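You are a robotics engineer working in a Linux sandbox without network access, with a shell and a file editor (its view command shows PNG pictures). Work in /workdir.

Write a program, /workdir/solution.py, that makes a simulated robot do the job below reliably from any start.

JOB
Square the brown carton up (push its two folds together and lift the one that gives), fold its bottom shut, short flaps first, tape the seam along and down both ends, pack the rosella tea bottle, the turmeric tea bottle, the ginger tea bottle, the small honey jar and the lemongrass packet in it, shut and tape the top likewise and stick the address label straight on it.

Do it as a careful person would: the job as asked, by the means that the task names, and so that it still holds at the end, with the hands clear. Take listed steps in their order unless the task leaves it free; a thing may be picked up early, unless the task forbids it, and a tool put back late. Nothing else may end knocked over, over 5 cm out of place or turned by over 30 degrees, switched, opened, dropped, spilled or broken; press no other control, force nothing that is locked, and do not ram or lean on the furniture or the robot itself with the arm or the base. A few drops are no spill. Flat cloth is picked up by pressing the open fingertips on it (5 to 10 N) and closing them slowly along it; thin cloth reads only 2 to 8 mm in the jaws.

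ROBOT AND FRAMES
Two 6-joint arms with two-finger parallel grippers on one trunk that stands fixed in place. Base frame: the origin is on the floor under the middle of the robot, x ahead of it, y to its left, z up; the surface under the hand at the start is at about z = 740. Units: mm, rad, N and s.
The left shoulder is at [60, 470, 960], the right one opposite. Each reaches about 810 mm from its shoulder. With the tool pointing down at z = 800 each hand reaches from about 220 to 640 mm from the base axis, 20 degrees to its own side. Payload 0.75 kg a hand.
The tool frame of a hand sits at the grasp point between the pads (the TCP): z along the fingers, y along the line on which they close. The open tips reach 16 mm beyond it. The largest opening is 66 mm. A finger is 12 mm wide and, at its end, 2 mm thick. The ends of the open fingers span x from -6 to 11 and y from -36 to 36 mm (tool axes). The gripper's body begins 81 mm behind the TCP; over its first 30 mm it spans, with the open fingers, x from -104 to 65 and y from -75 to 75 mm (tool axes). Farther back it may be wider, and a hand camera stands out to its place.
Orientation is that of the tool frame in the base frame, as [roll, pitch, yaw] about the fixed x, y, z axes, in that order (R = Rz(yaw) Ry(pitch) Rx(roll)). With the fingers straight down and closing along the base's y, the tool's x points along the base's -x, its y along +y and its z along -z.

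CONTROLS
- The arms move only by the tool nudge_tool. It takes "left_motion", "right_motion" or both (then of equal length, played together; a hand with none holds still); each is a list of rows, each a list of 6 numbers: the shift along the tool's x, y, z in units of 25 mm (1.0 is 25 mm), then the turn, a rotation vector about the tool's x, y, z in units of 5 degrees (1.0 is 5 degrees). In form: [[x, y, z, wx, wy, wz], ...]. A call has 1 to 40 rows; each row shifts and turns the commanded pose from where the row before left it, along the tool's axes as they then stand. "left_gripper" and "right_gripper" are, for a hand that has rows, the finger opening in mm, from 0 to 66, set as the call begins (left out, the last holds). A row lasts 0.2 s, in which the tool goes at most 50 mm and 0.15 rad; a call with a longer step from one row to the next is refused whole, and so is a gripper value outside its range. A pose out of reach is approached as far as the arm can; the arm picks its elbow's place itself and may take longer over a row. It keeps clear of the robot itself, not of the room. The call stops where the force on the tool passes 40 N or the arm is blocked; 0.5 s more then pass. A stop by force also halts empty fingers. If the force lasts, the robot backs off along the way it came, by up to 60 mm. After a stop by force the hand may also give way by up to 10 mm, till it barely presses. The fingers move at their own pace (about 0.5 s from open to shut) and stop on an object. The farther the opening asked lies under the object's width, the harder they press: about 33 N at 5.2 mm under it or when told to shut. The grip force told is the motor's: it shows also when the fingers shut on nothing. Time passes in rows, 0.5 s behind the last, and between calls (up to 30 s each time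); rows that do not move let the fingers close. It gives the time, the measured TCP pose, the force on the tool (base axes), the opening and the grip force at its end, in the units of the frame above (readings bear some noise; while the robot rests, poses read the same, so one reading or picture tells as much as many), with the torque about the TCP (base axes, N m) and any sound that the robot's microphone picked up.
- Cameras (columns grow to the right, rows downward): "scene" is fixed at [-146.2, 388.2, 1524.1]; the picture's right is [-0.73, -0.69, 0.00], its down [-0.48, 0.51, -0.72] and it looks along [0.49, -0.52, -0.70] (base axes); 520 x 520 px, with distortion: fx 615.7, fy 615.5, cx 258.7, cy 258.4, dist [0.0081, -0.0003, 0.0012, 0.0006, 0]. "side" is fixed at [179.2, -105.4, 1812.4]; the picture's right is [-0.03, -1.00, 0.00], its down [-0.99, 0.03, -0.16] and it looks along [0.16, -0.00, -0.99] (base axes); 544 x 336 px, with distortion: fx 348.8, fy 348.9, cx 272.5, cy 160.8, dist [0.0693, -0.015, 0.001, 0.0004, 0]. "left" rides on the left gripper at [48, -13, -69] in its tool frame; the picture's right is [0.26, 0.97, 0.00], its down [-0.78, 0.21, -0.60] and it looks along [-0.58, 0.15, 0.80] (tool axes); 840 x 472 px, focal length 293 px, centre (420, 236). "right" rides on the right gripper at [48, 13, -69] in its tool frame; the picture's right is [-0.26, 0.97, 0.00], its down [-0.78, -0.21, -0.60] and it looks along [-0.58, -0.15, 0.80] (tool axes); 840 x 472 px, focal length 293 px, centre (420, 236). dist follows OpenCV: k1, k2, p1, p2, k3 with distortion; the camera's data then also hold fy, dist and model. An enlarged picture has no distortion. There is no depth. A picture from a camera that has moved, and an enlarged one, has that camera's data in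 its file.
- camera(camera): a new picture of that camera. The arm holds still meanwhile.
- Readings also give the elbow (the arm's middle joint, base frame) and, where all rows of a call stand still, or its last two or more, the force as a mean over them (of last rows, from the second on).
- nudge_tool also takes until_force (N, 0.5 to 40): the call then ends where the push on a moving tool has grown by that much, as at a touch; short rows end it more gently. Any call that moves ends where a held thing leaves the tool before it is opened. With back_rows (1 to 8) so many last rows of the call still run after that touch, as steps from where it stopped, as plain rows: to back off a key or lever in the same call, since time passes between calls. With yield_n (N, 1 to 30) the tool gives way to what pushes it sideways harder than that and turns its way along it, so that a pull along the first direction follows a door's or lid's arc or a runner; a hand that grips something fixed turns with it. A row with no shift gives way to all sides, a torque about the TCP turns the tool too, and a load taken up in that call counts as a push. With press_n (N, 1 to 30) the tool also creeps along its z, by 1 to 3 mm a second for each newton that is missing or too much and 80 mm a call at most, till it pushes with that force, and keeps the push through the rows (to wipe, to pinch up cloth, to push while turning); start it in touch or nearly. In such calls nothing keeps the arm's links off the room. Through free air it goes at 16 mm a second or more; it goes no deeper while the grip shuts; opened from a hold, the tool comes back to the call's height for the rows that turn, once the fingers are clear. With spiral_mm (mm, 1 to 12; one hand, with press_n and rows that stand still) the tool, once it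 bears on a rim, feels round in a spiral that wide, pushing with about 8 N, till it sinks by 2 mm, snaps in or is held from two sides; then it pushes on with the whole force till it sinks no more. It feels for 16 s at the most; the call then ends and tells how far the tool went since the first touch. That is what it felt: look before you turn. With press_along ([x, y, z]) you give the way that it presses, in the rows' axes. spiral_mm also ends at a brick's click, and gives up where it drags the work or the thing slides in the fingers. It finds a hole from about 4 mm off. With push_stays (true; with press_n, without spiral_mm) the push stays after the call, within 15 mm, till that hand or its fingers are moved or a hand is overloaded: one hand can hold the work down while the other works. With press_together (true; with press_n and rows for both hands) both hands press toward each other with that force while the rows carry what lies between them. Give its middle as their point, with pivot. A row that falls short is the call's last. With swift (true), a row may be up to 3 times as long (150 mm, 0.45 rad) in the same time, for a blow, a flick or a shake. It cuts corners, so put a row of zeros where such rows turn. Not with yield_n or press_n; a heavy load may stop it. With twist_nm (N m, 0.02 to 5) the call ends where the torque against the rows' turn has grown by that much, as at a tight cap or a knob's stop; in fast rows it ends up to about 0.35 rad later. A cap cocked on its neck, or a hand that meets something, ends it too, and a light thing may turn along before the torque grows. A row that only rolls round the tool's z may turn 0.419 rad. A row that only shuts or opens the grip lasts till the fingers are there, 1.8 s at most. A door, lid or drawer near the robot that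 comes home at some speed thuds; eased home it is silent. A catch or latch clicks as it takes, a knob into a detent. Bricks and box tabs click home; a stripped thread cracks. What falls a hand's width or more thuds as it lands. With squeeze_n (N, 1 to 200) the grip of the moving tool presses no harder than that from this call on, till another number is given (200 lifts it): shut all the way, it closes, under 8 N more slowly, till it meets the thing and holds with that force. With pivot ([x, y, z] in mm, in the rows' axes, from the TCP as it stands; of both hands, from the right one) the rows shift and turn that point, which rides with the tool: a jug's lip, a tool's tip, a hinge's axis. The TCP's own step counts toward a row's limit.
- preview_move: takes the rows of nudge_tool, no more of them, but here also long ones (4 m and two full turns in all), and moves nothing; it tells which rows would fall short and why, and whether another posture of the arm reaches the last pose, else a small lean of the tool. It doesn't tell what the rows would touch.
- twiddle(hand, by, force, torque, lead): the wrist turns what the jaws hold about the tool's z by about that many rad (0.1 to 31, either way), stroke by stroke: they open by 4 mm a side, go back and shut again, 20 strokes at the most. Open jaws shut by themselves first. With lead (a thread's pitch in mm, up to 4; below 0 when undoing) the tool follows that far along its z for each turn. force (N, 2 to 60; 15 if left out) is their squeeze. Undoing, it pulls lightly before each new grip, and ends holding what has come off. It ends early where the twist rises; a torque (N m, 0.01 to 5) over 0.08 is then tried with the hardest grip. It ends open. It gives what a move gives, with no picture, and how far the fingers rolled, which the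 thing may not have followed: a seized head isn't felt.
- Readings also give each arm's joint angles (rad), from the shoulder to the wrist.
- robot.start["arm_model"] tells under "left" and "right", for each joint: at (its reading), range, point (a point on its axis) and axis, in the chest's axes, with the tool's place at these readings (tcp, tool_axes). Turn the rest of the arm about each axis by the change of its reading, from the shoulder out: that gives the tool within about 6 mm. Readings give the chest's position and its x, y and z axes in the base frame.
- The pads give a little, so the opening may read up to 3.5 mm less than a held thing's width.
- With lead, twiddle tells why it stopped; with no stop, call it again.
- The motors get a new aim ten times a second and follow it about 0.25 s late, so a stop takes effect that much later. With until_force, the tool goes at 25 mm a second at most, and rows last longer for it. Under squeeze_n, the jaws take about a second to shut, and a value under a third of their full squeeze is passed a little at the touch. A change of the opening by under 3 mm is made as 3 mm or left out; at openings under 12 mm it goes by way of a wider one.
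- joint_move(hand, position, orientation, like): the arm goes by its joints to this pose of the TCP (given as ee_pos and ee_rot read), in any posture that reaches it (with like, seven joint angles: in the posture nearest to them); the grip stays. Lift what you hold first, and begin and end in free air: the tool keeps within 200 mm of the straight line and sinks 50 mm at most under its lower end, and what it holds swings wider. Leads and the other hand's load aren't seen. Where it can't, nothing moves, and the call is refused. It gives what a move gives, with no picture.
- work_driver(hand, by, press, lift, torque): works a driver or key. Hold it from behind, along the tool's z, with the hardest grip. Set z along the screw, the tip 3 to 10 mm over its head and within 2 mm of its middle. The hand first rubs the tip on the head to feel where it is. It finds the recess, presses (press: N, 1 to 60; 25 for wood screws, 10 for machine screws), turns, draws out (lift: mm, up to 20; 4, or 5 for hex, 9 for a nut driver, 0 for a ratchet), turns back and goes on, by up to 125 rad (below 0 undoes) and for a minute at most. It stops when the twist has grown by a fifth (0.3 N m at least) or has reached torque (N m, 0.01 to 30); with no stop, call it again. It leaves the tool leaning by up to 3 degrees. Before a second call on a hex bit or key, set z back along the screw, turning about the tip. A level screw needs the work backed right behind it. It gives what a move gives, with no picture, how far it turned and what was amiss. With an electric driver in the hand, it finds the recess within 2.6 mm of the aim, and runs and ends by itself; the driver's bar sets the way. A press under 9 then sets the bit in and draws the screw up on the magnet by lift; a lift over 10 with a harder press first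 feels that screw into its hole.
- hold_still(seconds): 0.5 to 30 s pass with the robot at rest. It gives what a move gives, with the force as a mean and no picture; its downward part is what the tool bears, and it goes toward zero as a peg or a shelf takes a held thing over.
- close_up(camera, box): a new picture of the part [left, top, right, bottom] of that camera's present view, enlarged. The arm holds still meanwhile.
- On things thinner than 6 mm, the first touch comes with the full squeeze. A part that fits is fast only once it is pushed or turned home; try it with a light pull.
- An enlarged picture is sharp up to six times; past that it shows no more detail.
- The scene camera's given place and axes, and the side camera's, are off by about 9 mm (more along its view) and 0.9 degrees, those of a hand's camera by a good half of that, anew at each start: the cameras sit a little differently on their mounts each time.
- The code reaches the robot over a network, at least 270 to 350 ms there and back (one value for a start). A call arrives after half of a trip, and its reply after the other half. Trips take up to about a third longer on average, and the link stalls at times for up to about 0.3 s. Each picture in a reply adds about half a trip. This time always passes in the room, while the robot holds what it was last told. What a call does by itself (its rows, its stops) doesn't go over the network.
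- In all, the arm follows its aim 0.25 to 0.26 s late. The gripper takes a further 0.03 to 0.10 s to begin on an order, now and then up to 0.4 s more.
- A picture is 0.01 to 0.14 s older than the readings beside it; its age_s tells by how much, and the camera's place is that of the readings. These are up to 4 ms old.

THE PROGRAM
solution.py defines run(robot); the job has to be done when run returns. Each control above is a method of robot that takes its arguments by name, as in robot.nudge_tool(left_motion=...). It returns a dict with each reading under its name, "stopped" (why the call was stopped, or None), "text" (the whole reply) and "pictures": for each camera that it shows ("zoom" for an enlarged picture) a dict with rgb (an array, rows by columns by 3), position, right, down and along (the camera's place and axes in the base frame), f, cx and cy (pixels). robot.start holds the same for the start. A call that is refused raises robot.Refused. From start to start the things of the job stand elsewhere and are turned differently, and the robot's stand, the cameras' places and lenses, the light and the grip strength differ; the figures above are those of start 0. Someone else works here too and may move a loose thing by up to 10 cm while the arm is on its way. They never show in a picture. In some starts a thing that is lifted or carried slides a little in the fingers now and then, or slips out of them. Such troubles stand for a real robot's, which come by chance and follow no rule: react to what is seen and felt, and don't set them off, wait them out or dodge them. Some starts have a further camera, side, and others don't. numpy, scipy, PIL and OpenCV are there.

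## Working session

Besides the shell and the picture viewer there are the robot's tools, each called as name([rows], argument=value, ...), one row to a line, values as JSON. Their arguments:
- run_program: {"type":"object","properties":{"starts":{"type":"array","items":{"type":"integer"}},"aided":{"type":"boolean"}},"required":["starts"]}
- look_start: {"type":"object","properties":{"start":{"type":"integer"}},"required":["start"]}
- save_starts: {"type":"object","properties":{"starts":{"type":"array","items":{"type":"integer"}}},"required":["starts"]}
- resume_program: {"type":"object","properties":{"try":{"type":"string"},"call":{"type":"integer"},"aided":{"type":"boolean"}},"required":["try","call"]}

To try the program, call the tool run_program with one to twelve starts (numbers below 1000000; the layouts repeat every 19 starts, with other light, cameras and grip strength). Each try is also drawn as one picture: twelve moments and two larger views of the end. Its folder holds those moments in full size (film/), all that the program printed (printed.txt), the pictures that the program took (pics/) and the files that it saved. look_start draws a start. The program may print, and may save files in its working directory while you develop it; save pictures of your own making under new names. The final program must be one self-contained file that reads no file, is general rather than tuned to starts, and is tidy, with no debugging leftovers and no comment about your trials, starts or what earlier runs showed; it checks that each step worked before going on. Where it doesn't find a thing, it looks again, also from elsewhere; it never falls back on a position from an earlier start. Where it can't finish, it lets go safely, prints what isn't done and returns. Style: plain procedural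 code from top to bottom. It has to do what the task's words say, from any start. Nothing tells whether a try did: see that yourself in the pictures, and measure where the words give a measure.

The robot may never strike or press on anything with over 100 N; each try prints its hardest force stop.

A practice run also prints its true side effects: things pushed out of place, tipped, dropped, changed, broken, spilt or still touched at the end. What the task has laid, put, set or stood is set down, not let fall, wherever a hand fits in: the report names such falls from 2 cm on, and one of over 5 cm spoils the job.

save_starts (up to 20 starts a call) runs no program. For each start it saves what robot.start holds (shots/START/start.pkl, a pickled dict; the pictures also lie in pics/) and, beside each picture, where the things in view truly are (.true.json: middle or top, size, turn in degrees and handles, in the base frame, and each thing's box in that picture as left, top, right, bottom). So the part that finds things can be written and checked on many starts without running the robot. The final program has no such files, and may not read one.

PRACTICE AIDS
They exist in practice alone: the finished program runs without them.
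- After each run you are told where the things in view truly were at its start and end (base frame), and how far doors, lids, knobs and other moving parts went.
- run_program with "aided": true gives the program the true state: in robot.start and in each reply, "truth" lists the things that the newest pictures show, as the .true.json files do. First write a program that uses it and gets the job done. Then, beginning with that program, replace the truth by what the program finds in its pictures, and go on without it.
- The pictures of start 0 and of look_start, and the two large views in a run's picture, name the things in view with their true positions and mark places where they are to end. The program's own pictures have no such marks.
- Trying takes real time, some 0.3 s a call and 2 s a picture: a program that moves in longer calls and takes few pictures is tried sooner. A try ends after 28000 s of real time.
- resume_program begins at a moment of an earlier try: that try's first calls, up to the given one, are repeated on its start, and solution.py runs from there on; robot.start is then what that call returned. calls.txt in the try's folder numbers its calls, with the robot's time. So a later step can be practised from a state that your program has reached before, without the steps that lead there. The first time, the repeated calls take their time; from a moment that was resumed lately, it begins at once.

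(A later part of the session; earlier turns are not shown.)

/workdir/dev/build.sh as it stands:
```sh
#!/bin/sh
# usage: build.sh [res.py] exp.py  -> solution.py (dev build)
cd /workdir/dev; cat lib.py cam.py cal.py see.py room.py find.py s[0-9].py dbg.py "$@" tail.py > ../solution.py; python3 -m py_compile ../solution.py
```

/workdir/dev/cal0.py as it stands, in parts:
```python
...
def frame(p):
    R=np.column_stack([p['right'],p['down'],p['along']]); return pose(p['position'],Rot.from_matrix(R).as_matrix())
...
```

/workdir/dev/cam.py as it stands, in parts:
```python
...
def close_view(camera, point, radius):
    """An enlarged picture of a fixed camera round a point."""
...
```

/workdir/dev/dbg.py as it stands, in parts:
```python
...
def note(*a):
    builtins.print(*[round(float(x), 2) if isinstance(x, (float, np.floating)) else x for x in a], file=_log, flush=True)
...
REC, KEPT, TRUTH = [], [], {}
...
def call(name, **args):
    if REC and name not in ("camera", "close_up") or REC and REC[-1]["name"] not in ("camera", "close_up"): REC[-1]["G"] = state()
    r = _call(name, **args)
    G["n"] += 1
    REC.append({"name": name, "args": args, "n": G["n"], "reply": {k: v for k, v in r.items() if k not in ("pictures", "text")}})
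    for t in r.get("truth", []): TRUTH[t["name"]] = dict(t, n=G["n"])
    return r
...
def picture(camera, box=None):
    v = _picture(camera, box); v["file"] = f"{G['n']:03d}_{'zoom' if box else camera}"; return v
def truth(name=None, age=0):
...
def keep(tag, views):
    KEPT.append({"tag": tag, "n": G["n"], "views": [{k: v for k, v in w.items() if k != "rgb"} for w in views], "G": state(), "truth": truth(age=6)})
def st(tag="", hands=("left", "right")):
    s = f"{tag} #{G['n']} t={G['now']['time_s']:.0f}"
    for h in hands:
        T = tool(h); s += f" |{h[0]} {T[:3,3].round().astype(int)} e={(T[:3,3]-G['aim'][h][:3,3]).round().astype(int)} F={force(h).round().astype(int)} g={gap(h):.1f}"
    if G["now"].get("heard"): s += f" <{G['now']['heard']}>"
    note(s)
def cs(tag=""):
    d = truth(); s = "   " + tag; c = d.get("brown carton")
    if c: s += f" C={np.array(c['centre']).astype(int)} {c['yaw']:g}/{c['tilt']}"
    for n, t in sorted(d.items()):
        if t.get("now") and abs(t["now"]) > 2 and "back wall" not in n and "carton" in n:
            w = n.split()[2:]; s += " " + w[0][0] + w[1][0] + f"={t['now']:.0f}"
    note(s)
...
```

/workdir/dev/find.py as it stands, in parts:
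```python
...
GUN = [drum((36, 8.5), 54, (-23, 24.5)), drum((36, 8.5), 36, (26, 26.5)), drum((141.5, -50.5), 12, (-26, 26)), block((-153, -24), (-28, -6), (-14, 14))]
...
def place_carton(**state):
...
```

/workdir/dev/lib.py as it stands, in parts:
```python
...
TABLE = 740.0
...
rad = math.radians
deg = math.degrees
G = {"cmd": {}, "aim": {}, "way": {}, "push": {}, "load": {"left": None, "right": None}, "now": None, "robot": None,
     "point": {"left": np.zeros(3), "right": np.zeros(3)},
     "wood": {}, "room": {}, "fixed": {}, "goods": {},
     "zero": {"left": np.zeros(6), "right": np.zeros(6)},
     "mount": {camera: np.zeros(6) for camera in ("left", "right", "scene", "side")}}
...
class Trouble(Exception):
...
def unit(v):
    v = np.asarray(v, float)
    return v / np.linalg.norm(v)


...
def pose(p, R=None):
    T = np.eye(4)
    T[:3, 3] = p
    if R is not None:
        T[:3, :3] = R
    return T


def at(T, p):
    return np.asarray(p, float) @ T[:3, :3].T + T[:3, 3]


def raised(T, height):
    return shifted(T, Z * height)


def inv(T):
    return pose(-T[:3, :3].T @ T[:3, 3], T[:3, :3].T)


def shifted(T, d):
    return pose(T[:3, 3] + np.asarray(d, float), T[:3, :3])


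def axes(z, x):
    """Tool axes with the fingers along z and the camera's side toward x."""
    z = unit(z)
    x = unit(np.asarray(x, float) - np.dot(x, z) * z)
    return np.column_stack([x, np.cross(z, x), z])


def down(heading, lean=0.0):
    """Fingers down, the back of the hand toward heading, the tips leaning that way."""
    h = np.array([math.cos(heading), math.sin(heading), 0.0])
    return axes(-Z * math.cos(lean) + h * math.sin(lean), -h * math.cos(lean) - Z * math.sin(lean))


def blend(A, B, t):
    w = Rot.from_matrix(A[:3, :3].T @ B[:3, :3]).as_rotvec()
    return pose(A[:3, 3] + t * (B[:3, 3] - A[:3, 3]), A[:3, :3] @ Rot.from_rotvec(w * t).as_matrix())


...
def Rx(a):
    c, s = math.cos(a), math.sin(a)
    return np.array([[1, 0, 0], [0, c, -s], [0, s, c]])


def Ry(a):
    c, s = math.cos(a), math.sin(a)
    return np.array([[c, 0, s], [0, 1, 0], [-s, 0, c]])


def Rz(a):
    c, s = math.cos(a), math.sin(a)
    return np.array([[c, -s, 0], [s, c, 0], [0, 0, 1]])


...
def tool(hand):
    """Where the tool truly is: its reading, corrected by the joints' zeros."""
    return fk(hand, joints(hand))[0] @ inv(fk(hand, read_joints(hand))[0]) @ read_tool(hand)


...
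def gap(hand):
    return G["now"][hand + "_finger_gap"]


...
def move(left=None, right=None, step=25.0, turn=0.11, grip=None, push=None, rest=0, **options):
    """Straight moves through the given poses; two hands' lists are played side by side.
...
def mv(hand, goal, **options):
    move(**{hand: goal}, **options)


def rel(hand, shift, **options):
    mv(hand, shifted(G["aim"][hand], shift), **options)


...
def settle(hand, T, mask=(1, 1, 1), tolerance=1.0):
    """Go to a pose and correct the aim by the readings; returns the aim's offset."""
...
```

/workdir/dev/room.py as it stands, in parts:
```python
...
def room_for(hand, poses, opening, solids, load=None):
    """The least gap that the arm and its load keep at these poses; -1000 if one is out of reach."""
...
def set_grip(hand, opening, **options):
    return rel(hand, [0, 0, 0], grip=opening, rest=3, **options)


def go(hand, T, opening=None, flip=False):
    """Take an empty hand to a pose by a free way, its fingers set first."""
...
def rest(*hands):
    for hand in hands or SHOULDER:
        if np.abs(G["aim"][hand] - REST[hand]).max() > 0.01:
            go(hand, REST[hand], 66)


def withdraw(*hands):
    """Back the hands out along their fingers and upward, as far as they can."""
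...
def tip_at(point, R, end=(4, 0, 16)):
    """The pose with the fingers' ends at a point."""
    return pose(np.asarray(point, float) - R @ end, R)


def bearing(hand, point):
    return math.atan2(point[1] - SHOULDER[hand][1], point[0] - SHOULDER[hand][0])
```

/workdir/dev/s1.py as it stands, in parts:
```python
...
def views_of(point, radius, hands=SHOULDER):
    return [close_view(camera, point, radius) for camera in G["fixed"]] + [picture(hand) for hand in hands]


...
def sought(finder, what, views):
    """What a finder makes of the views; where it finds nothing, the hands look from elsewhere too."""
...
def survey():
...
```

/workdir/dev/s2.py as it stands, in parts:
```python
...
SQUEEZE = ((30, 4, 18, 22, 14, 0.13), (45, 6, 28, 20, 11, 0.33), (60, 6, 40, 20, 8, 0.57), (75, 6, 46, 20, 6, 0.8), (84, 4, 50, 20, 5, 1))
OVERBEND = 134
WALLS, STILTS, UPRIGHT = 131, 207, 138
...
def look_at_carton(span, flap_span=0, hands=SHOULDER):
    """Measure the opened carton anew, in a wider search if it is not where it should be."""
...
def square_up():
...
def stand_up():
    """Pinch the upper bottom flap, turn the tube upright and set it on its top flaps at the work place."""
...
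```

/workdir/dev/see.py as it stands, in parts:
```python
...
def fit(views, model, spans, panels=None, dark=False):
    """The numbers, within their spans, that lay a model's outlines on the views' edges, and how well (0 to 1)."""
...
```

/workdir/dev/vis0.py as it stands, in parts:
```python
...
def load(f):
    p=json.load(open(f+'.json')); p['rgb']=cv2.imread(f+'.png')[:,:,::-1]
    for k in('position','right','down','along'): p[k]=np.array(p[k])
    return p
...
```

```bash
cd /workdir/dev && cat tn.py pk.py lb.py; for i in 30 31 32 33 34; do echo "--e$i"; cat e$i.py | cut -c1-260; done
```

```text
def roll_hand(C,phi,back=0):
    """right hand with both open tips on the -x wall; C frame on the axis (x along it)"""
    phi=-phi-rad(30)
    R=Rx(phi)@Ry(rad(12)*math.cos(phi))@axes(X,Z)
    return C@pose(np.array([-78.5-back,0,0])-R@[2,0,15],R)
def pivot_hand(C,back=0):
    R=down(rad(205),rad(52))
    return C@pose(np.array([78.5+back,0,10])-R@[2,0,15],R)
def turnover(B,W,d=92,F=8):
    C=shifted(B,[0,0,-d]); f=B[:3,0]*F
    def go(ws,back=0,f=np.zeros(3),**k):
        move(left=[pivot_hand(c,back) for c,p in ws],right=[roll_hand(c,p,back) for c,p in ws],push={'left':-f,'right':f},**k); st(f'{deg(ws[-1][1]):.0f}'); 
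    swing('right',shifted(roll_hand(C,0,18),[0,0,120]),True)
    travel(left=shifted(pivot_hand(C,40),[0,0,100]),grip=0)
    go([(C,0)],12,grip={'right':66}); go([(C,0)],1,step=8); go([(C,0)],0,f,rest=4); look('z1',B[:3,3])
    U=pose([*W[:2,3],925],W[:3,:3]); f=W[:3,0]*F
    go([(shifted(C,[0,0,30]),0),(U,0)],0,f,step=12); look('z2',B[:3,3])
    for a in (0,60,120):
        go([(U,rad(a+10*k)) for k in range(1,7)],0,f,turn=0.08); look(f'z3_{a:03d}',B[:3,3])
    E=pose([*W[:2,3],740+d+1],W[:3,:3])
    go([(shifted(E,[0,0,15]),math.pi)],0,f,step=15); go([(E,math.pi)],0,f,step=5); look('z4',B[:3,3])
    go([(E,math.pi)],0,rest=3); go([(E,math.pi)],20,step=8); go([(shifted(E,[0,0,180]),math.pi)],35); look('z5',B[:3,3])
def TOP(rim=878):
    t=truth('inside'); yaw=(t['yaw']-90+90)%180-90
    if yaw<0: yaw+=180
    return pose([t['top'][0],t['top'][1],rim],Rz(rad(yaw)))
def spread(B,peak=72,r=55,F=4):
    R={'left':Rx(-rad(30))@edge_on(X,rad(24),Y),'right':Rx(-rad(0))@edge_on(-X,rad(10),Y)}
    def P(h,s,phi,clear=0,up=0):
        out=s*X; d=Z*math.cos(phi)+out*math.sin(phi); n=-out*math.cos(phi)+Z*math.sin(phi)
        p=out*76.8+r*d+(2+clear)*n+Z*up+Y*10; side=-np.sign(R[h][:,1]@out)
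        return B@pose(p-R[h]@[2,side*33,15],R[h]),-B[:3,:3]@n
    def go(phis,F,clear=0,up=0,**k):
        Q={h:[P(h,s,rad(p),clear,up) for p in phis] for h,s in HANDS}
        move(**{h:[q[0] for q in Q[h]] for h in Q},push={h:Q[h][-1][1]*F for h in Q},**k); st(f'o{phis[-1]}'); cs()
    swing('right',P('right',-1,0,25,50)[0]); travel(left=P('left',1,0,25,50)[0],grip=66)
    go([0],0,25,grip=66); look('s1',B[:3,3])
    go([0],0,7,step=8); go([10,20],F*.7,step=6); go([30,45],F,step=6); go([60,peak],F,step=6); look('s2',B[:3,3])
    go([55,35],0,step=8); go([20],0,10,60); look('s3',B[:3,3])
def grasp(hand,n,off,z,R,w,sq=20):
    for k in range(3):
        snap('tmp','side'); p=np.array(good(n)['centre'])+off
        T=pose([p[0],p[1],z],R)
        travel(**{hand:shifted(T,[0,0,70])},grip=min(66,w+26))
        o=settle(hand,shifted(T,[0,0,22]),1.5,(1,1,0)); snap('tmp',hand)
        if np.linalg.norm((np.array(good(n)['centre'])+off-p)[:2])<4: break
        mv(hand,shifted(T,[0,0,70]))
    mv(hand,shifted(T,o),step=8)
    rel(hand,[0,0,0],grip=0,rest=6,squeeze_n=sq); st('grip',[hand]); return T
GOODS={'small honey jar':(50,64),'lemongrass packet':(45,60),'rosella tea bottle':(39,111),'turmeric tea bottle':(39,111),'ginger tea bottle':(39,111)}
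def good(n):
    t=truth(n); print('   ',n,t and (t['centre'],t['yaw'],t['tilt'])); return t
def stage(n,S=(275,50)):
    w,h=GOODS[n]; snap('tmp','side'); t=good(n); p=t['centre']; d=np.array(p)-SHOULDER['left']; hd=math.atan2(d[1],d[0]); hs=rad(-60)
    if 'packet' in n:
        hd=hd+(rad(t['yaw'])-hd+math.pi/2)%math.pi-math.pi/2; hs=rad(67-180)
    z=740+h-(4 if h<100 else 6)
    grasp('left',n,0,z,down(hd),w)
    rel('left',[0,0,125],step=15)
    T=pose([*S,z],down(hs)); travel(left=pose([*S,G['aim']['left'][2,3]],down(hs)))
    mv('left',shifted(T,[0,0,12]),step=15); mv('left',shifted(T,[0,0,-2]),step=4); st('set',['left'])
    rel('left',[0,0,0],grip=min(66,w+20),rest=4); mv('left',shifted(T,[0,0,900-z]))
    travel(left=pose([330,330,950],down(rad(-30))))
def pack(n,spot,heading,lean):
    w,h=GOODS[n]; snap('tmp','side'); t=good(n); p=t['centre']; d=np.array(p)-SHOULDER['right']; hd=math.atan2(d[1],d[0]); off=np.zeros(3)
    if 'packet' in n: hd=hd+(rad(t['yaw'])-hd+math.pi/2)%math.pi-math.pi/2; off=Rz(hd)@[24,0,0]
    z=740+h+(1 if h<100 else -3); lean=rad(lean)
    travel(right=pose([310,-20,1010],down(hd,rad(22))))
    p=grasp('right',n,off,z,down(hd,lean),w)[:3,3]; z=tool('right')[2,3]
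    up=953+h+8
    mv('right',[pose([p[0],p[1],900],down(hd,lean)),pose([p[0]-10,p[1]-25,up],down(hd,rad(20)))],step=15); snap('tmp','side'); good(n); B=TOP()
    R=B[:3,:3]@down(rad(heading),lean); T=pose(np.r_[at(B,[*spot,0])[:2],z+(7 if abs(spot[1])>30 else 4)],R)
    travel(right=shifted(T,[0,0,up-z-7])); o=settle('right',shifted(T,[0,0,150]),1.5,(1,1,0)); T=shifted(T,o)
    mv('right',shifted(T,[0,0,30]),step=12); st('in',['right']); look('p_'+n[:4],B[:3,3])
    mv('right',shifted(T,[0,0,-1]),step=4); st('set',['right']); good(n)
    rel('right',[0,0,0],grip=min(66,gap('right')+11),rest=4); mv('right',shifted(T,[0,0,1000-z]),step=15); snap('tmp','side'); t=good(n); cs(); print('   in box',at(inv(TOP()),t['centre']))
def flat_hand(p,heading,inc,side=1):
    """closing axis upright, fingertips' end at p"""
    h=np.array([math.cos(heading),math.sin(heading),0]); R=axes(h*math.cos(inc)-Z*math.sin(inc),side*np.cross(Z,h))
    return pose(np.asarray(p)-R@[2,0,15],R)
def lab(tag=''):
    t=truth('address label'); print(tag,'label',t and {k:t[k] for k in t if k not in('name','box','size')},G['now'].get('heard'))
def take_label(inc=20,deep=14):
    snap('tmp','side'); t=truth('address label'); hd=rad(t['yaw']+90); h=np.array([math.cos(hd),math.sin(hd),0]); p=np.array(t['centre'])+h*(deep-57)
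    T=flat_hand(p,hd,rad(inc))
    swing('left',shifted(T,-30*h+[0,0,130])); mv('left',shifted(T,-30*h),grip=24,step=15); o=settle('left',shifted(T,-25*h),1.0); T=shifted(T,o)
    mv('left',T,step=4); st('at',['left']); snap('a1l','left')
    rel('left',[0,0,0],grip=0,rest=5,squeeze_n=200); st('grip',['left']); snap('a2','left'); lab()
    for d in ((-5,8),(-15,25),(-35,55),(-60,90)):
        mv('left',shifted(T,d[0]*h+[0,0,d[1]]),step=4); st(d,['left']); snap(f'a3_{d[1]:02d}','left'); lab()
    zoom('a4',at(tool('left'),[0,0,40]),130); zoom('a5',at(tool('left'),[0,0,40]),110,'side')
def lay_label(B,top,x=-35,deep=14):
    hd=math.atan2(-B[1,1],-B[0,1]); L=114-deep-0.5
    def T(h,back=0,inc=22): return flat_hand(at(B,[x,-57+math.sqrt(L*L-min(h,62)**2)+back,top+h]),hd,rad(inc))
    def seen(tag):
        st(tag); t=truth('address label'); print('   ',at(inv(B),t['centre']),round(t['yaw']-deg(hd)+90,1),t['tilt'],t['foot_top_z'],{k:t[k] for k in t if k not in('name','box','size','centre','yaw','tilt','foot_top_z')})
    rel('left',[-20,-20,T(100)[2,3]-G['aim']['left'][2,3]],step=12); travel(left=T(100)); o=settle('left',T(78),1.0); seen('over'); zoom('b0',at(B,[x,0,20]),130,'side')
    for h in (60,45,30,18,10):
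        mv('left',shifted(T(h),o),step=4); seen(h)
    zoom('b1',at(B,[x,0,20]),130,'side')
    R=B[:3,:3]@down(rad(90),rad(25))
    def P(y,z): return pose(at(B,[x,y,top+z])-R@[4,0,16],R)
    travel(right=P(-45,50),grip=44)
    def press(y,F=8):
        mv('right',P(y,12),step=10); mv('right',P(y,1),step=4); mv('right',P(y,0),push=[0,0,-F],rest=3); seen(f'press {y}')
    press(-38); mv('right',P(-38,12),step=6); press(0); zoom('b2',at(B,[x,0,20]),130,'side')
    rel('left',[0,0,0],grip=12,rest=3); seen('open')
    for b in (10,20,35,60): mv('left',shifted(T(12,b),o),step=3); seen(f'back {b}')
    rel('left',[-20,60,70]); zoom('b3',at(B,[x,0,20]),130,'side')
    mv('right',P(0,12),step=6); press(38); mv('right',P(38,12),step=6); rel('right',[0,-150,60]); travel(left=pose([330,480,950],down(0))); seen('end')
    zoom('b4',at(B,[x,0,20]),130,'side'); zoom('b5',at(B,[x,0,0]),110)
--e30
def run(robot):
    resume(robot); snap('tmp','side'); B=BOX(); print(B[:3,3])
    turnover(B,pose([355,-160,0],Rz(rad(68))))
--e31
def run(robot):
    resume(robot); snap('tmp','side'); B=BOX()
    def hands(C,back,inc,incl):
        R=Ry(rad(inc))@axes(X,-Z); L=down(rad(205 if incl>20 else 190),rad(90-incl))
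        return dict(right=C@pose(np.array([-78.5-back,0,0])-R@[2,0,15],R),left=C@pose(np.array([78.5+back,0,0])-L@[2,0,15],L))
    C=shifted(B,[0,0,-70]); a=hands(C,45,35,38)
    swing('right',shifted(a['right'],[0,0,90]),True); travel(left=shifted(a['left'],[0,0,100]),grip=0)
    for inc,incl,F in ((35,38,12),(35,38,18),(8,8,7),(8,8,14),(8,8,0)):
        snap('tmp','side'); C=shifted(BOX(),[0,0,-70]); f=C[:3,0]*F; P={'left':-f,'right':f}
        move(**hands(C,25,inc,incl),grip={'right':66}); move(**hands(C,1,inc,incl),step=8)
        if F:
            move(**hands(C,0,inc,incl),push=P,rest=4); st(f'{inc} {F}')
            move(**hands(shifted(C,[0,0,25]),0,inc,incl),push=P,step=5); st('lift'); look(f'z{inc}_{F}',B[:3,3])
            call('hold_still',seconds=3); snap('tmp','side'); cs('held')
            move(**hands(C,0,inc,incl),push=P,step=5); move(**hands(C,0,inc,incl),rest=3)
        else:
            k=dict(press_n=10,press_together=True); z=[[0]*6]*8
            r=call('nudge_tool',left_motion=z,right_motion=z,**k); print(r['text'][:300]); forget(); st('together')
            u={h+'_motion':[list(tool(h)[2,:3]*0.2)+[0,0,0]]*5 for h in SHOULDER}
            r=call('nudge_tool',**u,**k); forget(); st('lift'); look('zt',B[:3,3])
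            u={h+'_motion':[list(-tool(h)[2,:3]*0.2)+[0,0,0]]*5 for h in SHOULDER}
            r=call('nudge_tool',**u,**k); forget()
        move(**hands(C,25,inc,incl),step=8)
--e32
def run(robot):
    resume(robot); swing('left',G['aim']['left']); snap('tmp','side'); B=TOP(); cs()
    spread(B,78)
    travel(left=pose([330,330,950],down(rad(-30))))
    stage('small honey jar',(330,360))
    for n,spot,hd,lean in (('lemongrass packet',(0,36),-90,0),('turmeric tea bottle',(0,-81),-90,18),('ginger tea bottle',(51,8),0,18),('rosella tea bottle',(-51,8),-180,18)):
        stage(n); pack(n,spot,hd,lean)
    travel(right=pose([380,-470,950],down(0))); travel(left=pose([330,480,950],down(rad(0)))); zoom('z8',B[:3,3],130,'side'); look('z9',B[:3,3])
--e33
def run(robot):
    resume(robot); swing('left',G['aim']['left']); stage('small honey jar',(330,380)); stage('turmeric tea bottle',(420,380)); take_label()
--e34
def run(robot):
    resume(robot); snap('tmp','side'); B=BOX(); print(B[:3,3],B[:3,0]); lay_label(B,2)
```

```bash
cd /workdir/dev && ./log 47 | grep -n -E -A1 "^(l[0-9]|hold)" | cut -c1-200 | tail -32; ./log 54 | tail -12 | cut -c1-400
```

```text
3:l0 t=215 |l [383 -27 1014] e=[-0.8 0.3 1.9] F=[1 -2 3] g=0 |r [271 -230 1009] e=[-1.4 -1.1 -3.2] F=[1 -1 3] g=0
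4- C=[291 -192 881] -30.1/90 bb=-1.4 fb=-1.4 ft=0.9 lb=98.7 lw=87.4 rb=99.3 rw=87.4
5:l0 t=217 |l [371 -49 1012] e=[0.3 0.5 -0.2] F=[-5 10 -2] g=0 |r [285 -207 1010] e=[-0.8 -0.5 -1.3] F=[-3 -4 -2] g=0
6- C=[291 -192 881] -30.1/90 bb=0.1 fb=-1.4 ft=0.9 lb=98.7 lw=87.4 rb=99.3 rw=87.4
7:l20 t=219 |l [372 -60 1009] e=[13. 8.3 -0.3] F=[-4 15 0] g=0 |r [295 -190 1006] e=[-1.7 -2.2 -3.3] F=[-7 -10 0] g=0
8- C=[294 -188 881] -32.1/90 bb=12.7 fb=13.7 ft=0.7 lb=98.7 lw=87.4 rb=99.1 rw=87.4
9:l45 t=221 |l [363 -78 996] e=[13.7 7.8 -1.6] F=[-1 13 4] g=0 |r [305 -174 994] e=[-1.3 -2.7 -4.2] F=[-7 -10 3] g=0
10- C=[298 -183 881] -33.1/90 bb=45.6 fb=34.6 lb=98.6 lw=87.4 rb=98.9 rw=87.4
--
12:l75 t=224 |l [356 -90 971] e=[13.8 7.8 -4.4] F=[4 2 8] g=0 |r [314 -161 976] e=[0.2 -2.5 0.3] F=[0 -4 12] g=0
13- C=[298 -182 881] -33.1/90 bb=83.8 bt=4.6 fb=73 lb=98.6 lw=87.4 rb=98.9 rw=87.4
14:l90 t=225 |l [357 -92 965] e=[15.3 7.7 3.2] F=[0 8 16] g=0 |r [316 -158 966] e=[0.9 -2.1 4.2] F=[-6 -8 19] g=0
15- C=[298 -181 881] -33.1/90 bb=90.5 fb=90.5 ft=-0.9 lb=98.6 lw=87.4 rb=98.9 rw=87.4
--
17:l45 t=228 |l [352 -85 999] e=[1.9 0.5 1.] F=[6 -12 0] g=0 |r [304 -173 997] e=[-2.6 -2.3 -0.9] F=[4 5 0] g=0
18- C=[293 -186 881] -32.1/90 bb=50 fb=47.5 ft=0.9 lb=91.1 lw=87.6 rb=92.3 rw=87.6
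--
28:hold40 t=266 |l [316 -108 1001] e=[-0.1 -1.1 -0.7] F=[1 -2 7] g=66
29- C=[293 -186 881] -32.1/90 bb=54.4 fb=55 lb=91.1 lw=87.6 rb=92.3 rw=87.6
30:hold20 t=268 |l [313 -108 974] e=[-3.6 -1.7 -7.8] F=[1 -5 11] g=66
31- C=[295 -184 881] -32.1/90 bb=81.1 fb=79.6 lb=91.1 lw=87.5 rb=92.3 rw=87.5
32:hold4 t=270 |l [311 -111 965] e=[-5.2 -4. -0.5] F=[1 -5 24] g=65
33- C=[292 -187 881] -32.1/90 bb=90.4 fb=90.3 lb=91.1 lw=87.5 rb=92.3 rw=87.5
34:hold2 t=271 |l [310 -112 965] e=[-5.9 -5.5 1.4] F=[0 -7 30] g=66
35- C=[292 -188 881] -32.1/90 bb=90.4 fb=90.3 lb=91.1 lw=87.5 rb=92.3 rw=87.5
(128, -17, 54) fk=[-2.7 130. -17.] F=[6. 10. -4.] g=22 roller=[-10.5 128.4 -17.5] psi=54 side=-0.5 e=[-2.7 2. 0.]
(128, -15, 56) fk=[-0.8 124.4 -11.] F=[-4. -1. -4.] g=22 roller=[-9.1 122.7 -13.7] psi=56 side=-0.6 e=[-0.8 -3.6 4.] <heard: rip>
(128, -50, 56) fk=[-2.6 121.6 -44.7] F=[-0. 6. -1.] g=22 roller=[-14.5 121.2 -47.2] psi=57 side=-1.9 e=[-2.6 -6.4 5.3] <heard: rip>
(128, -50, 44) fk=[-0.6 116.5 -44.3] F=[6. 12. -4.] g=22 roller=[-13.3 117.2 -48.2] psi=45 side=-2.3 e=[-0.6 -11.5 5.7]
(128, -50, 36) fk=[0.4 118.7 -44.5] F=[7. 11. -2.] g=22 roller=[-13.1 120.9 -48.] psi=37 side=-1.9 e=[0.4 -9.3 5.5] <heard: snap>
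(150, -50, 36) fk=[-1. 150.4 -48.] F=[-5. -5. -6.] g=22 roller=[-16.1 152.5 -51.3] psi=36 side=-2.5 e=[-1. 0.4 2.]
 t=350 |l [374 -81 965] e=[1.4 -0.9 1.4] F=[-1 2 23] g=0 |r [299 -358 1237] e=[-1.3 0.1 2.6] F=[-3 1 -9] g=22
over t=373 |r [420 -483 969] e=[3. -0.8 5.9] F=[-2 0 -2] g=22
nose t=376 |r [390 -489 905] e=[2.6 -1.3 5.9] F=[-1 0 6] g=22
flat t=382 |r [323 -500 767] e=[1.2 0.4 1.8] F=[2 0 4] g=22
{'name': 'blue tape gun', 'centre': array([385.3, -473.3, 769.]), 'size': [307.0, 125.0, 58.0], 'yaw': 9.8, 'tilt': 0, 'foot_top_z': [740.0, 798.0], 'handles': [[286.0, -505.0, 769.0]]}
 C=[293 -186 881] -32.1/90 bb=90.4 fb=90.3 ft=1.4 lb=91.1 rb=92.3 rw=87.4
```

```bash
cd /workdir/dev && cat > s3.py <<'E'


SIDES = {"left": 1, "right": -1}


def edge_on(out, lean, camera):
    """A hand that leans toward out, with its closing line in that plane and its camera on the given side."""
    return axes(-Z * math.cos(rad(lean)) - out * math.sin(rad(lean)), camera)


def on_flap(B, out, fold, reach, R, clear, end=(2, 0, 15), along=0):
    """The pose with a fingertip off a flap's outer face (clear below 0: off its inner), and the way it pushes the flap."""
    c, s = math.cos(rad(fold)), math.sin(rad(fold))
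    hinge, face = out * 76.8 if out[0] else out * 111.5 - Z * 3.5, out * c + Z * s
    point = hinge + reach * (Z * c - out * s) + clear * face + along * np.cross(Z, out)
    return B @ tip_at(point, R, end), -np.sign(clear) * B[:3, :3] @ face


def work_flaps(fingers, folds_, push=0, clear=2):
    """Take both hands along their flaps through these folds; fingers(hand, fold, clear) gives their poses."""
    ways = {hand: [fingers(hand, fold, clear) for fold in folds_] for hand in SIDES}
    move(*[[T for T, _ in way] for way in ways.values()], push={hand: way[-1][1] * push for hand, way in ways.items()}, step=6 + 6 * (clear > 9))
    behind = [(way[-1][0] - tool(hand))[:3, 3] @ way[-1][1] for hand, way in ways.items()]
    st(f"fold {folds_[-1]} behind {np.round(behind)}"); cs()  #D
    if max(behind) > 17:
        raise Trouble("a flap does not give")


def fold_short_flaps(overbend):
    """Bend both short flaps in past level, so that they spring back to lie about level."""
    B = G["carton"]["B"]

    def fingers(hand, fold, clear):
        side, lean, reach = SIDES[hand], np.interp(fold, (110, 130, 145), (15, 12, 4)), np.interp(fold, (110, 130, 145), (52, 50, 44))
        return on_flap(B, side * Y, fold, reach, Ry(rad(3 + 11 * side)) @ edge_on(side * Y, lean, side * X), clear, along=8)

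    for hand in SIDES:
        go(hand, raised(fingers(hand, 0, 32)[0], 50), 0)
    work_flaps(fingers, [0], clear=27)
    work_flaps(fingers, [0], clear=6)
    for folds_, push in (([10, 20], 2), ([30, 45], 4), ([60, 75, 90], 4), ([110, overbend], 4), ([110, 95, 80, 60], 0)):
        work_flaps(fingers, folds_, push)
    move(*[shifted(G["aim"][hand], B[:3, 1] * 30 * side + [0, 40 * side, 60]) for hand, side in SIDES.items()])
    place_carton(flaps=[*G["carton"]["flaps"][:2], 88, 88])


def fold_long_flaps():
    """Bend both long flaps down; they spring back half way."""
    B, spread = G["carton"]["B"], 75 * math.sin(rad(max(0, -min(G["carton"]["flaps"][:2]))))

    def fingers(hand, fold, clear):
        return on_flap(B, SIDES[hand] * X, fold, 52, B[:3, :3].T @ down(bearing(hand, B[:3, 3]), rad(40)), clear)

    for hand in SIDES:
        go(hand, raised(fingers(hand, 0, 37 + spread)[0], 55), 0)
    work_flaps(fingers, [0], clear=32 + spread)
    work_flaps(fingers, [0], 2 * (spread > 10), clear=6)
    for folds_, push in (([10, 20], 3), ([30, 45], 4), ([60, 75], 4), ([90], 6), ([75, 60, 45], 0)):
        work_flaps(fingers, folds_, push)
    move(*[shifted(G["aim"][hand], B[:3, 0] * 30 * side + Z * 50) for hand, side in SIDES.items()])
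    place_carton(flaps=[47, 47, 90, 90])


def fold_flaps():
    """Fold the short flaps and then the long ones."""
    for overbend in (130, 137, 143, 145):
        try:
            if min(G["carton"]["flaps"][:2]) > 20:
                spread_flaps(40)
            fold_short_flaps(overbend)
            rest()
            look_at_carton(10, 25)
            if min(G["carton"]["flaps"][2:]) > 76:
                fold_long_flaps()
                rest()
                look_at_carton(10, 20)
                if min(G["carton"]["flaps"][:2]) > 33:
                    return
        except Trouble as why:
            note("TROUBLE", why)  #D
            withdraw(*SIDES)
            rest()
            look_at_carton(25, 50)
    raise Trouble("the flaps do not stay folded")


def spread_flaps(peak):
    """Bend both long flaps outward, each with one finger of an open hand."""
    B = G["carton"]["B"]

    def fingers(hand, fold, clear):
        side = SIDES[hand]
        R = Rx(rad(-30)) @ edge_on(X, 24, Y) if hand == "left" else edge_on(-X, 10, Y)
        return on_flap(B, side * X, -fold, 55, R, -clear, (2, -33 * np.sign(side * R[0, 1]), 15), 10 * side)

    for hand in ("right", "left"):
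        go(hand, raised(fingers(hand, 0, 27)[0], 50), 66)
    work_flaps(fingers, [0], clear=27)
    work_flaps(fingers, [0], clear=9)
    for folds_, push in (([10, 20], 3), ([30, 45], 4), ([60, peak], 4), ([55, 35], 0)):
        work_flaps(fingers, [min(fold, peak) for fold in folds_], push)
    move(*[raised(fingers(hand, 20, 12)[0], 60) for hand in SIDES])
    place_carton(flaps=[45 - peak, 45 - peak, *G["carton"]["flaps"][2:]])
E
cat > s4.py <<'E'


NOSE, ROLLER, HANDLE = np.array([153.5, -17, -29]), np.array([141.5, -50.5, 0]), np.array([-64, -17, -4])
SWIVEL = 40
GUN_STAND = pose([375, -490, TABLE + 29], Rz(rad(12)))


def on_gun(K, rise=0, turn=math.pi):
    """The hand's pose on the gun that lay in frame K and is raised about its nose; at first it swivels in the jaws."""
    return K @ pose(NOSE + Ry(rad(rise)) @ (HANDLE - NOSE), Ry(rad(max(0, rise - SWIVEL))) @ down(turn))


def over_seam(B, y, z, pitch, x=0):
    """The hand's pose that brings the gun's roller to a point of the rim's frame."""
    return B @ pose([x, y, z], Rx(-rad(pitch)) @ np.column_stack([-Z, -Y, -X])) @ pose(-ROLLER) @ G["in gun"]


def bear_gun(D):
    """Note the hand's pose in the frame of the gun that it carries."""
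    G["in gun"], G["point"]["right"], G["load"]["right"] = D, at(inv(D), ROLLER), (4.5, at(inv(D), [20, 0, 0]))


def slide_path(K, goal, turn):
    return [on_gun(blend(K, goal, t), 2, turn) for t in np.linspace(0, 1, 9)]


def grip_gun(turn):
    """Close on the lying gun's handle after a last look at it."""
    K = G["gun"]
    go("right", raised(on_gun(K, 0, turn), 75), 60)
    views = [picture("right")] + [close_view(camera, K[:3, 3], 200) for camera in G["fixed"]]
    keep("hover", views)  #D
    offset = settle("right", raised(on_gun(K, 0, turn), 45), (1, 1, 0), 1.5)
    mv("right", shifted(on_gun(K, 0, turn), offset), step=6)
    rel("right", [0, 0, 0], grip=0, rest=5, squeeze_n=200)
    st("gun gripped", ["right"])  #D
    if abs(gap("right") - 22) > 5:
        leave_gun()
        raise Trouble("the tape gun is not in the jaws")


def leave_gun():
    set_grip("right", 60)
    rel("right", [0, 0, 80], step=12)


def gauge_gun():
    """Measure how the gun hangs in the jaws."""
    K = tool("right") @ inv(G["in gun"])
    views = views_of(K[:3, 3], 200)
    keep("gauge", views)  #D

    def hanging(x):
        return K @ pose(HANDLE + [x[1], 0, x[2]], Ry(rad(x[0])) @ Rz(rad(x[3]))) @ pose(-HANDLE)

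    x, score = fit(views, lambda x: [at(hanging(x), part) for part in GUN], (10, 10, 6, 4), dark=True)
    note("gauge", x, round(score, 2)); audit_gun(hanging(x))  #D
    if abs(gap("right") - 22) > 5 or score < 0.4:
        raise Trouble("the tape gun does not hang right in the jaws")
    bear_gun(inv(hanging(x)) @ tool("right"))


def take_gun():
    """Slide the gun to where the arm can swing it, rear it up and lift it."""
    G["gun home"] = G["gun"]
    if room_for("right", slide_path(G["gun"], GUN_STAND, math.pi), 22, []) < 0:
        grip_gun(0)
        mv("right", slide_path(G["gun"], GUN_STAND, 0) + [on_gun(GUN_STAND, 0, 0)], step=8, turn=0.05)
        leave_gun()
        G["gun"] = GUN_STAND
    grip_gun(math.pi)
    mv("right", slide_path(G["gun"], GUN_STAND, math.pi), step=8, turn=0.05)
    mv("right", [on_gun(GUN_STAND, rise) for rise in (10, 20, 30, 40, 50, 62)], step=12)
    bear_gun(pose(HANDLE, Ry(-rad(SWIVEL)) @ down(math.pi)))
    del G["room"]["gun"]
    mv("right", [raised(on_gun(GUN_STAND, 64), 30), over_seam(G["carton"]["B"], -175, 0, 0, -260)], step=18)
    gauge_gun()


def put_gun_back():
    """Stand the gun on its nose, lay it down and slide it to where it lay."""
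    home, B = G["gun home"], G["carton"]["B"]
    mv("right", [over_seam(B, -175, 0, 0, -260), raised(on_gun(GUN_STAND, 64), 30)], step=18)
    mv("right", on_gun(GUN_STAND, 62), step=5)
    G["load"]["right"], G["point"]["right"] = None, np.zeros(3)
    mv("right", [on_gun(GUN_STAND, rise) for rise in (50, 40, 30, 20, 10, 2)], step=10)
    while room_for("right", slide_path(GUN_STAND, home, math.pi), 22, []) < 0:
        home = pose(home[:3, 3], blend(home, GUN_STAND, 0.1)[:3, :3])
    mv("right", slide_path(GUN_STAND, home, math.pi) + [on_gun(home)], step=8, turn=0.05)
    leave_gun()
    G["gun"] = sought(find_gun, "tape gun", [picture("right")] + views_of(home[:3, 3], 250, ()))


def hold_shut(x, heading, opening, heights):
    """Press the left hand's fingertips on the long flaps."""
    B = G["carton"]["B"]
    R = down(rad(heading), rad(45))
    for z, push in heights:
        mv("left", B @ tip_at([x, 20 - 0.6 * x, z], R), push=[0, 0, -push], grip=opening, step=10 if z > 25 else 5, rest=2 * (z < 5))
    st("hold", ["left"]); cs()  #D
    if at(inv(B) @ tool("left"), (4, 0, 16))[2] > 14:
        raise Trouble("the flaps cannot be pressed shut")


def roll(stations, push=(0, 0), step=6, **options):
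    """Roll the gun through stations (y, z, pitch) while the left hand holds the carton against it; returns where the roller is."""
    B = G["carton"]["B"]
    f = B[:3, :3] @ [0, *push]
    move(G["aim"]["left"], [over_seam(B, *s) for s in stations], step, push={"right": f, "left": [-0.7 * f[0], -0.7 * f[1], -14]}, **options)
    note("roll", stations[-1], at(inv(B) @ tool("right"), G["point"]["right"]), G["now"].get("heard") or ""); audit_gun()  #D
    return at(inv(B) @ tool("right"), G["point"]["right"])


def lay_tape():
    """One strip up the far end, along the seam and down the near end, where the blade cuts it."""
    B = G["carton"]["B"]
    go("left", B @ tip_at([0, 20, 85], down(rad(-98), rad(45))), 66)
    hold_shut(0, -98, 66, ((60, 0), (40, 2), (20, 8), (4, 13), (2, 16)))
    mv("right", [over_seam(B, -152, -30, -5, -110), over_seam(B, -148, -58, -5)], step=18)
    roll([(-135, -58, -5), (-125, -58, -5)], step=4)
    wall = roll([(-125, -58, -5)], (6, 0), rest=3)[1]
    roll([(-125, -4, -5)], (6, 0), 5)
    roll([(-121, 8, -4)], (6, -1), 2)
    for station in ((-114, 11, -2), (-107, 13, -2), (-100, 15, -2), (-95, 18, -2)):
        y = roll([station], (4.5, -4), 2)[1]
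        if y > wall + 24:
            break
    roll([(y + 5, 13, 0)], (0.5, -8), 8)
    roll([(-50, 13, 0)], (0.5, -8))
    rel("left", [0, 0, 0], rest=2)
    rel("left", [0, 20, 35], step=10)
    hold_shut(52, -160, 0, ((30, 0), (2, 0), (2, 12)))
    top = roll([(10, 13, 0)], (0.5, -8))[2]
    roll([(50, 13, 25), (90, 13, 52)], (0.5, -7), turn=0.05)
    for y in (112, 120, 126, 132):
        if roll([(y, 13, 52)], (0, -7), 3)[2] < top - 5:
            break
    roll([(137, -6, 54), (137, -17, 54), (128, -17, 54)], step=4)
    roll([(128, -15, 56)], (-6, 0), rest=2)
    roll([(128, -55, 56)], (-6, 0), 5)
    roll([(128, -55, 44)], (-6, 0), turn=0.03)
    roll([(128, -55, 36)], (-5, 0), turn=0.03)
    roll([(150, -55, 36)])
    mv("right", [over_seam(B, 150, 60, 25), over_seam(B, -60, 80, 0, -220), over_seam(B, -175, 0, 0, -260)])
    rel("left", [0, 0, 0], rest=2)
    rel("left", [0, 30, 60], step=10)
    place_carton(flaps=[90, 90, 90, 90])
    rest("left")
E
cat >> dbg.py <<'E'
def audit_gun(K=None):
    if K is None:
        K = tool("right") @ inv(G["in gun"]); call("camera", camera="right") if G.get("spy") else None
    g = truth("tape gun", 4 if not G.get("spy") else 0)
    if not g: return
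    y = -tool("right")[:3, 1]; x = g["centre"] - at(G.get("frame", np.eye(4)), g["handles"][0]); x = unit(x - (x @ y) * y)
    T = pose(g["centre"], np.column_stack([x, y, np.cross(x, y)]))
    note("     gun off: centre", at(inv(T), K[:3, 3]), "roller", at(inv(T) @ K, ROLLER) - ROLLER, "swivel", round(deg(math.asin(-(inv(T) @ K)[2, 0])), 1))
E
cat > mkres.py <<'E'
#!/usr/bin/env python3
"""mkres.py run start call -> res.py holding the program's state after that call of that try"""
import sys,pickle,base64,glob,zlib
run,start,n=map(int,sys.argv[1:4])
d=glob.glob(f'/workdir/runs/{run:03d}_start{start}')[0]
R=pickle.load(open(d+'/rec.pkl','rb'))
total=len(open(d+'/calls.txt').read().strip().splitlines())
i=next(k for k,r in enumerate(R) if r['n']==n)
print(d,'calls',total,'last n',R[-1]['n'],R[i]['name'],'-> resume at call',n+total-R[-1]['n'])
assert 'G' in R[i], [r['n'] for r in R[max(0,i-5):i+6] if 'G' in r]
now=next((r['reply'] for r in R[i::-1] if 'left_ee_pos' in r['reply']),None)
tr={t['name']:dict(t,n=r['n']) for r in R[:i+1] for t in r['reply'].get('truth',[])}
open('/workdir/dev/res.py','w').write(f'''
def begin(robot):
    import base64,zlib
    g,now,tr=pickle.loads(zlib.decompress(base64.b64decode({base64.b64encode(zlib.compress(pickle.dumps((R[i]['G'],now,tr))))!r})))
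    G.update(g); G["robot"]=robot; G["last"]=robot.start; G["now"]=robot.start if "left_ee_pos" in robot.start else now
    TRUTH.update(tr); G["n"]={n+total-R[-1]['n']}
''')
E
sed -i 's/^OVERBEND = 134/OVERBEND = 140/' s2.py
cat > e36.py <<'E'
def run(robot):
    begin(robot); survey(); square_up(); stand_up(); fold_flaps(); take_gun(); lay_tape(); put_gun_back()
E
cat > dryx.py <<'E'
M['audit_gun']=lambda *a:0
M['fit']=lambda v,m,spans,*a,**k:(np.zeros(len(spans)),0.6)
_g=M['grip_gun']
def gg(turn): r.held=22; _g(turn)
M['grip_gun']=gg
M['note']=lambda *a,_n=M['note']: None if a and str(a[0]) in('roll','gauge','transfer') else _n(*a)
E
./build.sh e36.py && ./dry2.py 3 1 17
```

```text
## 3 cpu 0
CRASH ['G["flat"] = sought(find_flat, "flat carton", views)', 'found = finder(views)', '_, F = places(shade, points, shapes, heading_of(rough) + np.radians(np.arange(-5, 5.1)), allowed=near)[0]', "TypeError: one.<locals>.places() got an unexpected keyword argument 'allowed'"] None
END 3 9
## 1 cpu 0
CRASH ['G["flat"] = sought(find_flat, "flat carton", views)', 'found = finder(views)', '_, F = places(shade, points, shapes, heading_of(rough) + np.radians(np.arange(-5, 5.1)), allowed=near)[0]', "TypeError: one.<locals>.places() got an unexpected keyword argument 'allowed'"] None
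END 4 12
## 17 cpu 0
CRASH ['G["flat"] = sought(find_flat, "flat carton", views)', 'found = finder(views)', '_, F = places(shade, points, shapes, heading_of(rough) + np.radians(np.arange(-5, 5.1)), allowed=near)[0]', "TypeError: one.<locals>.places() got an unexpected keyword argument 'allowed'"] None
END 3 9
```

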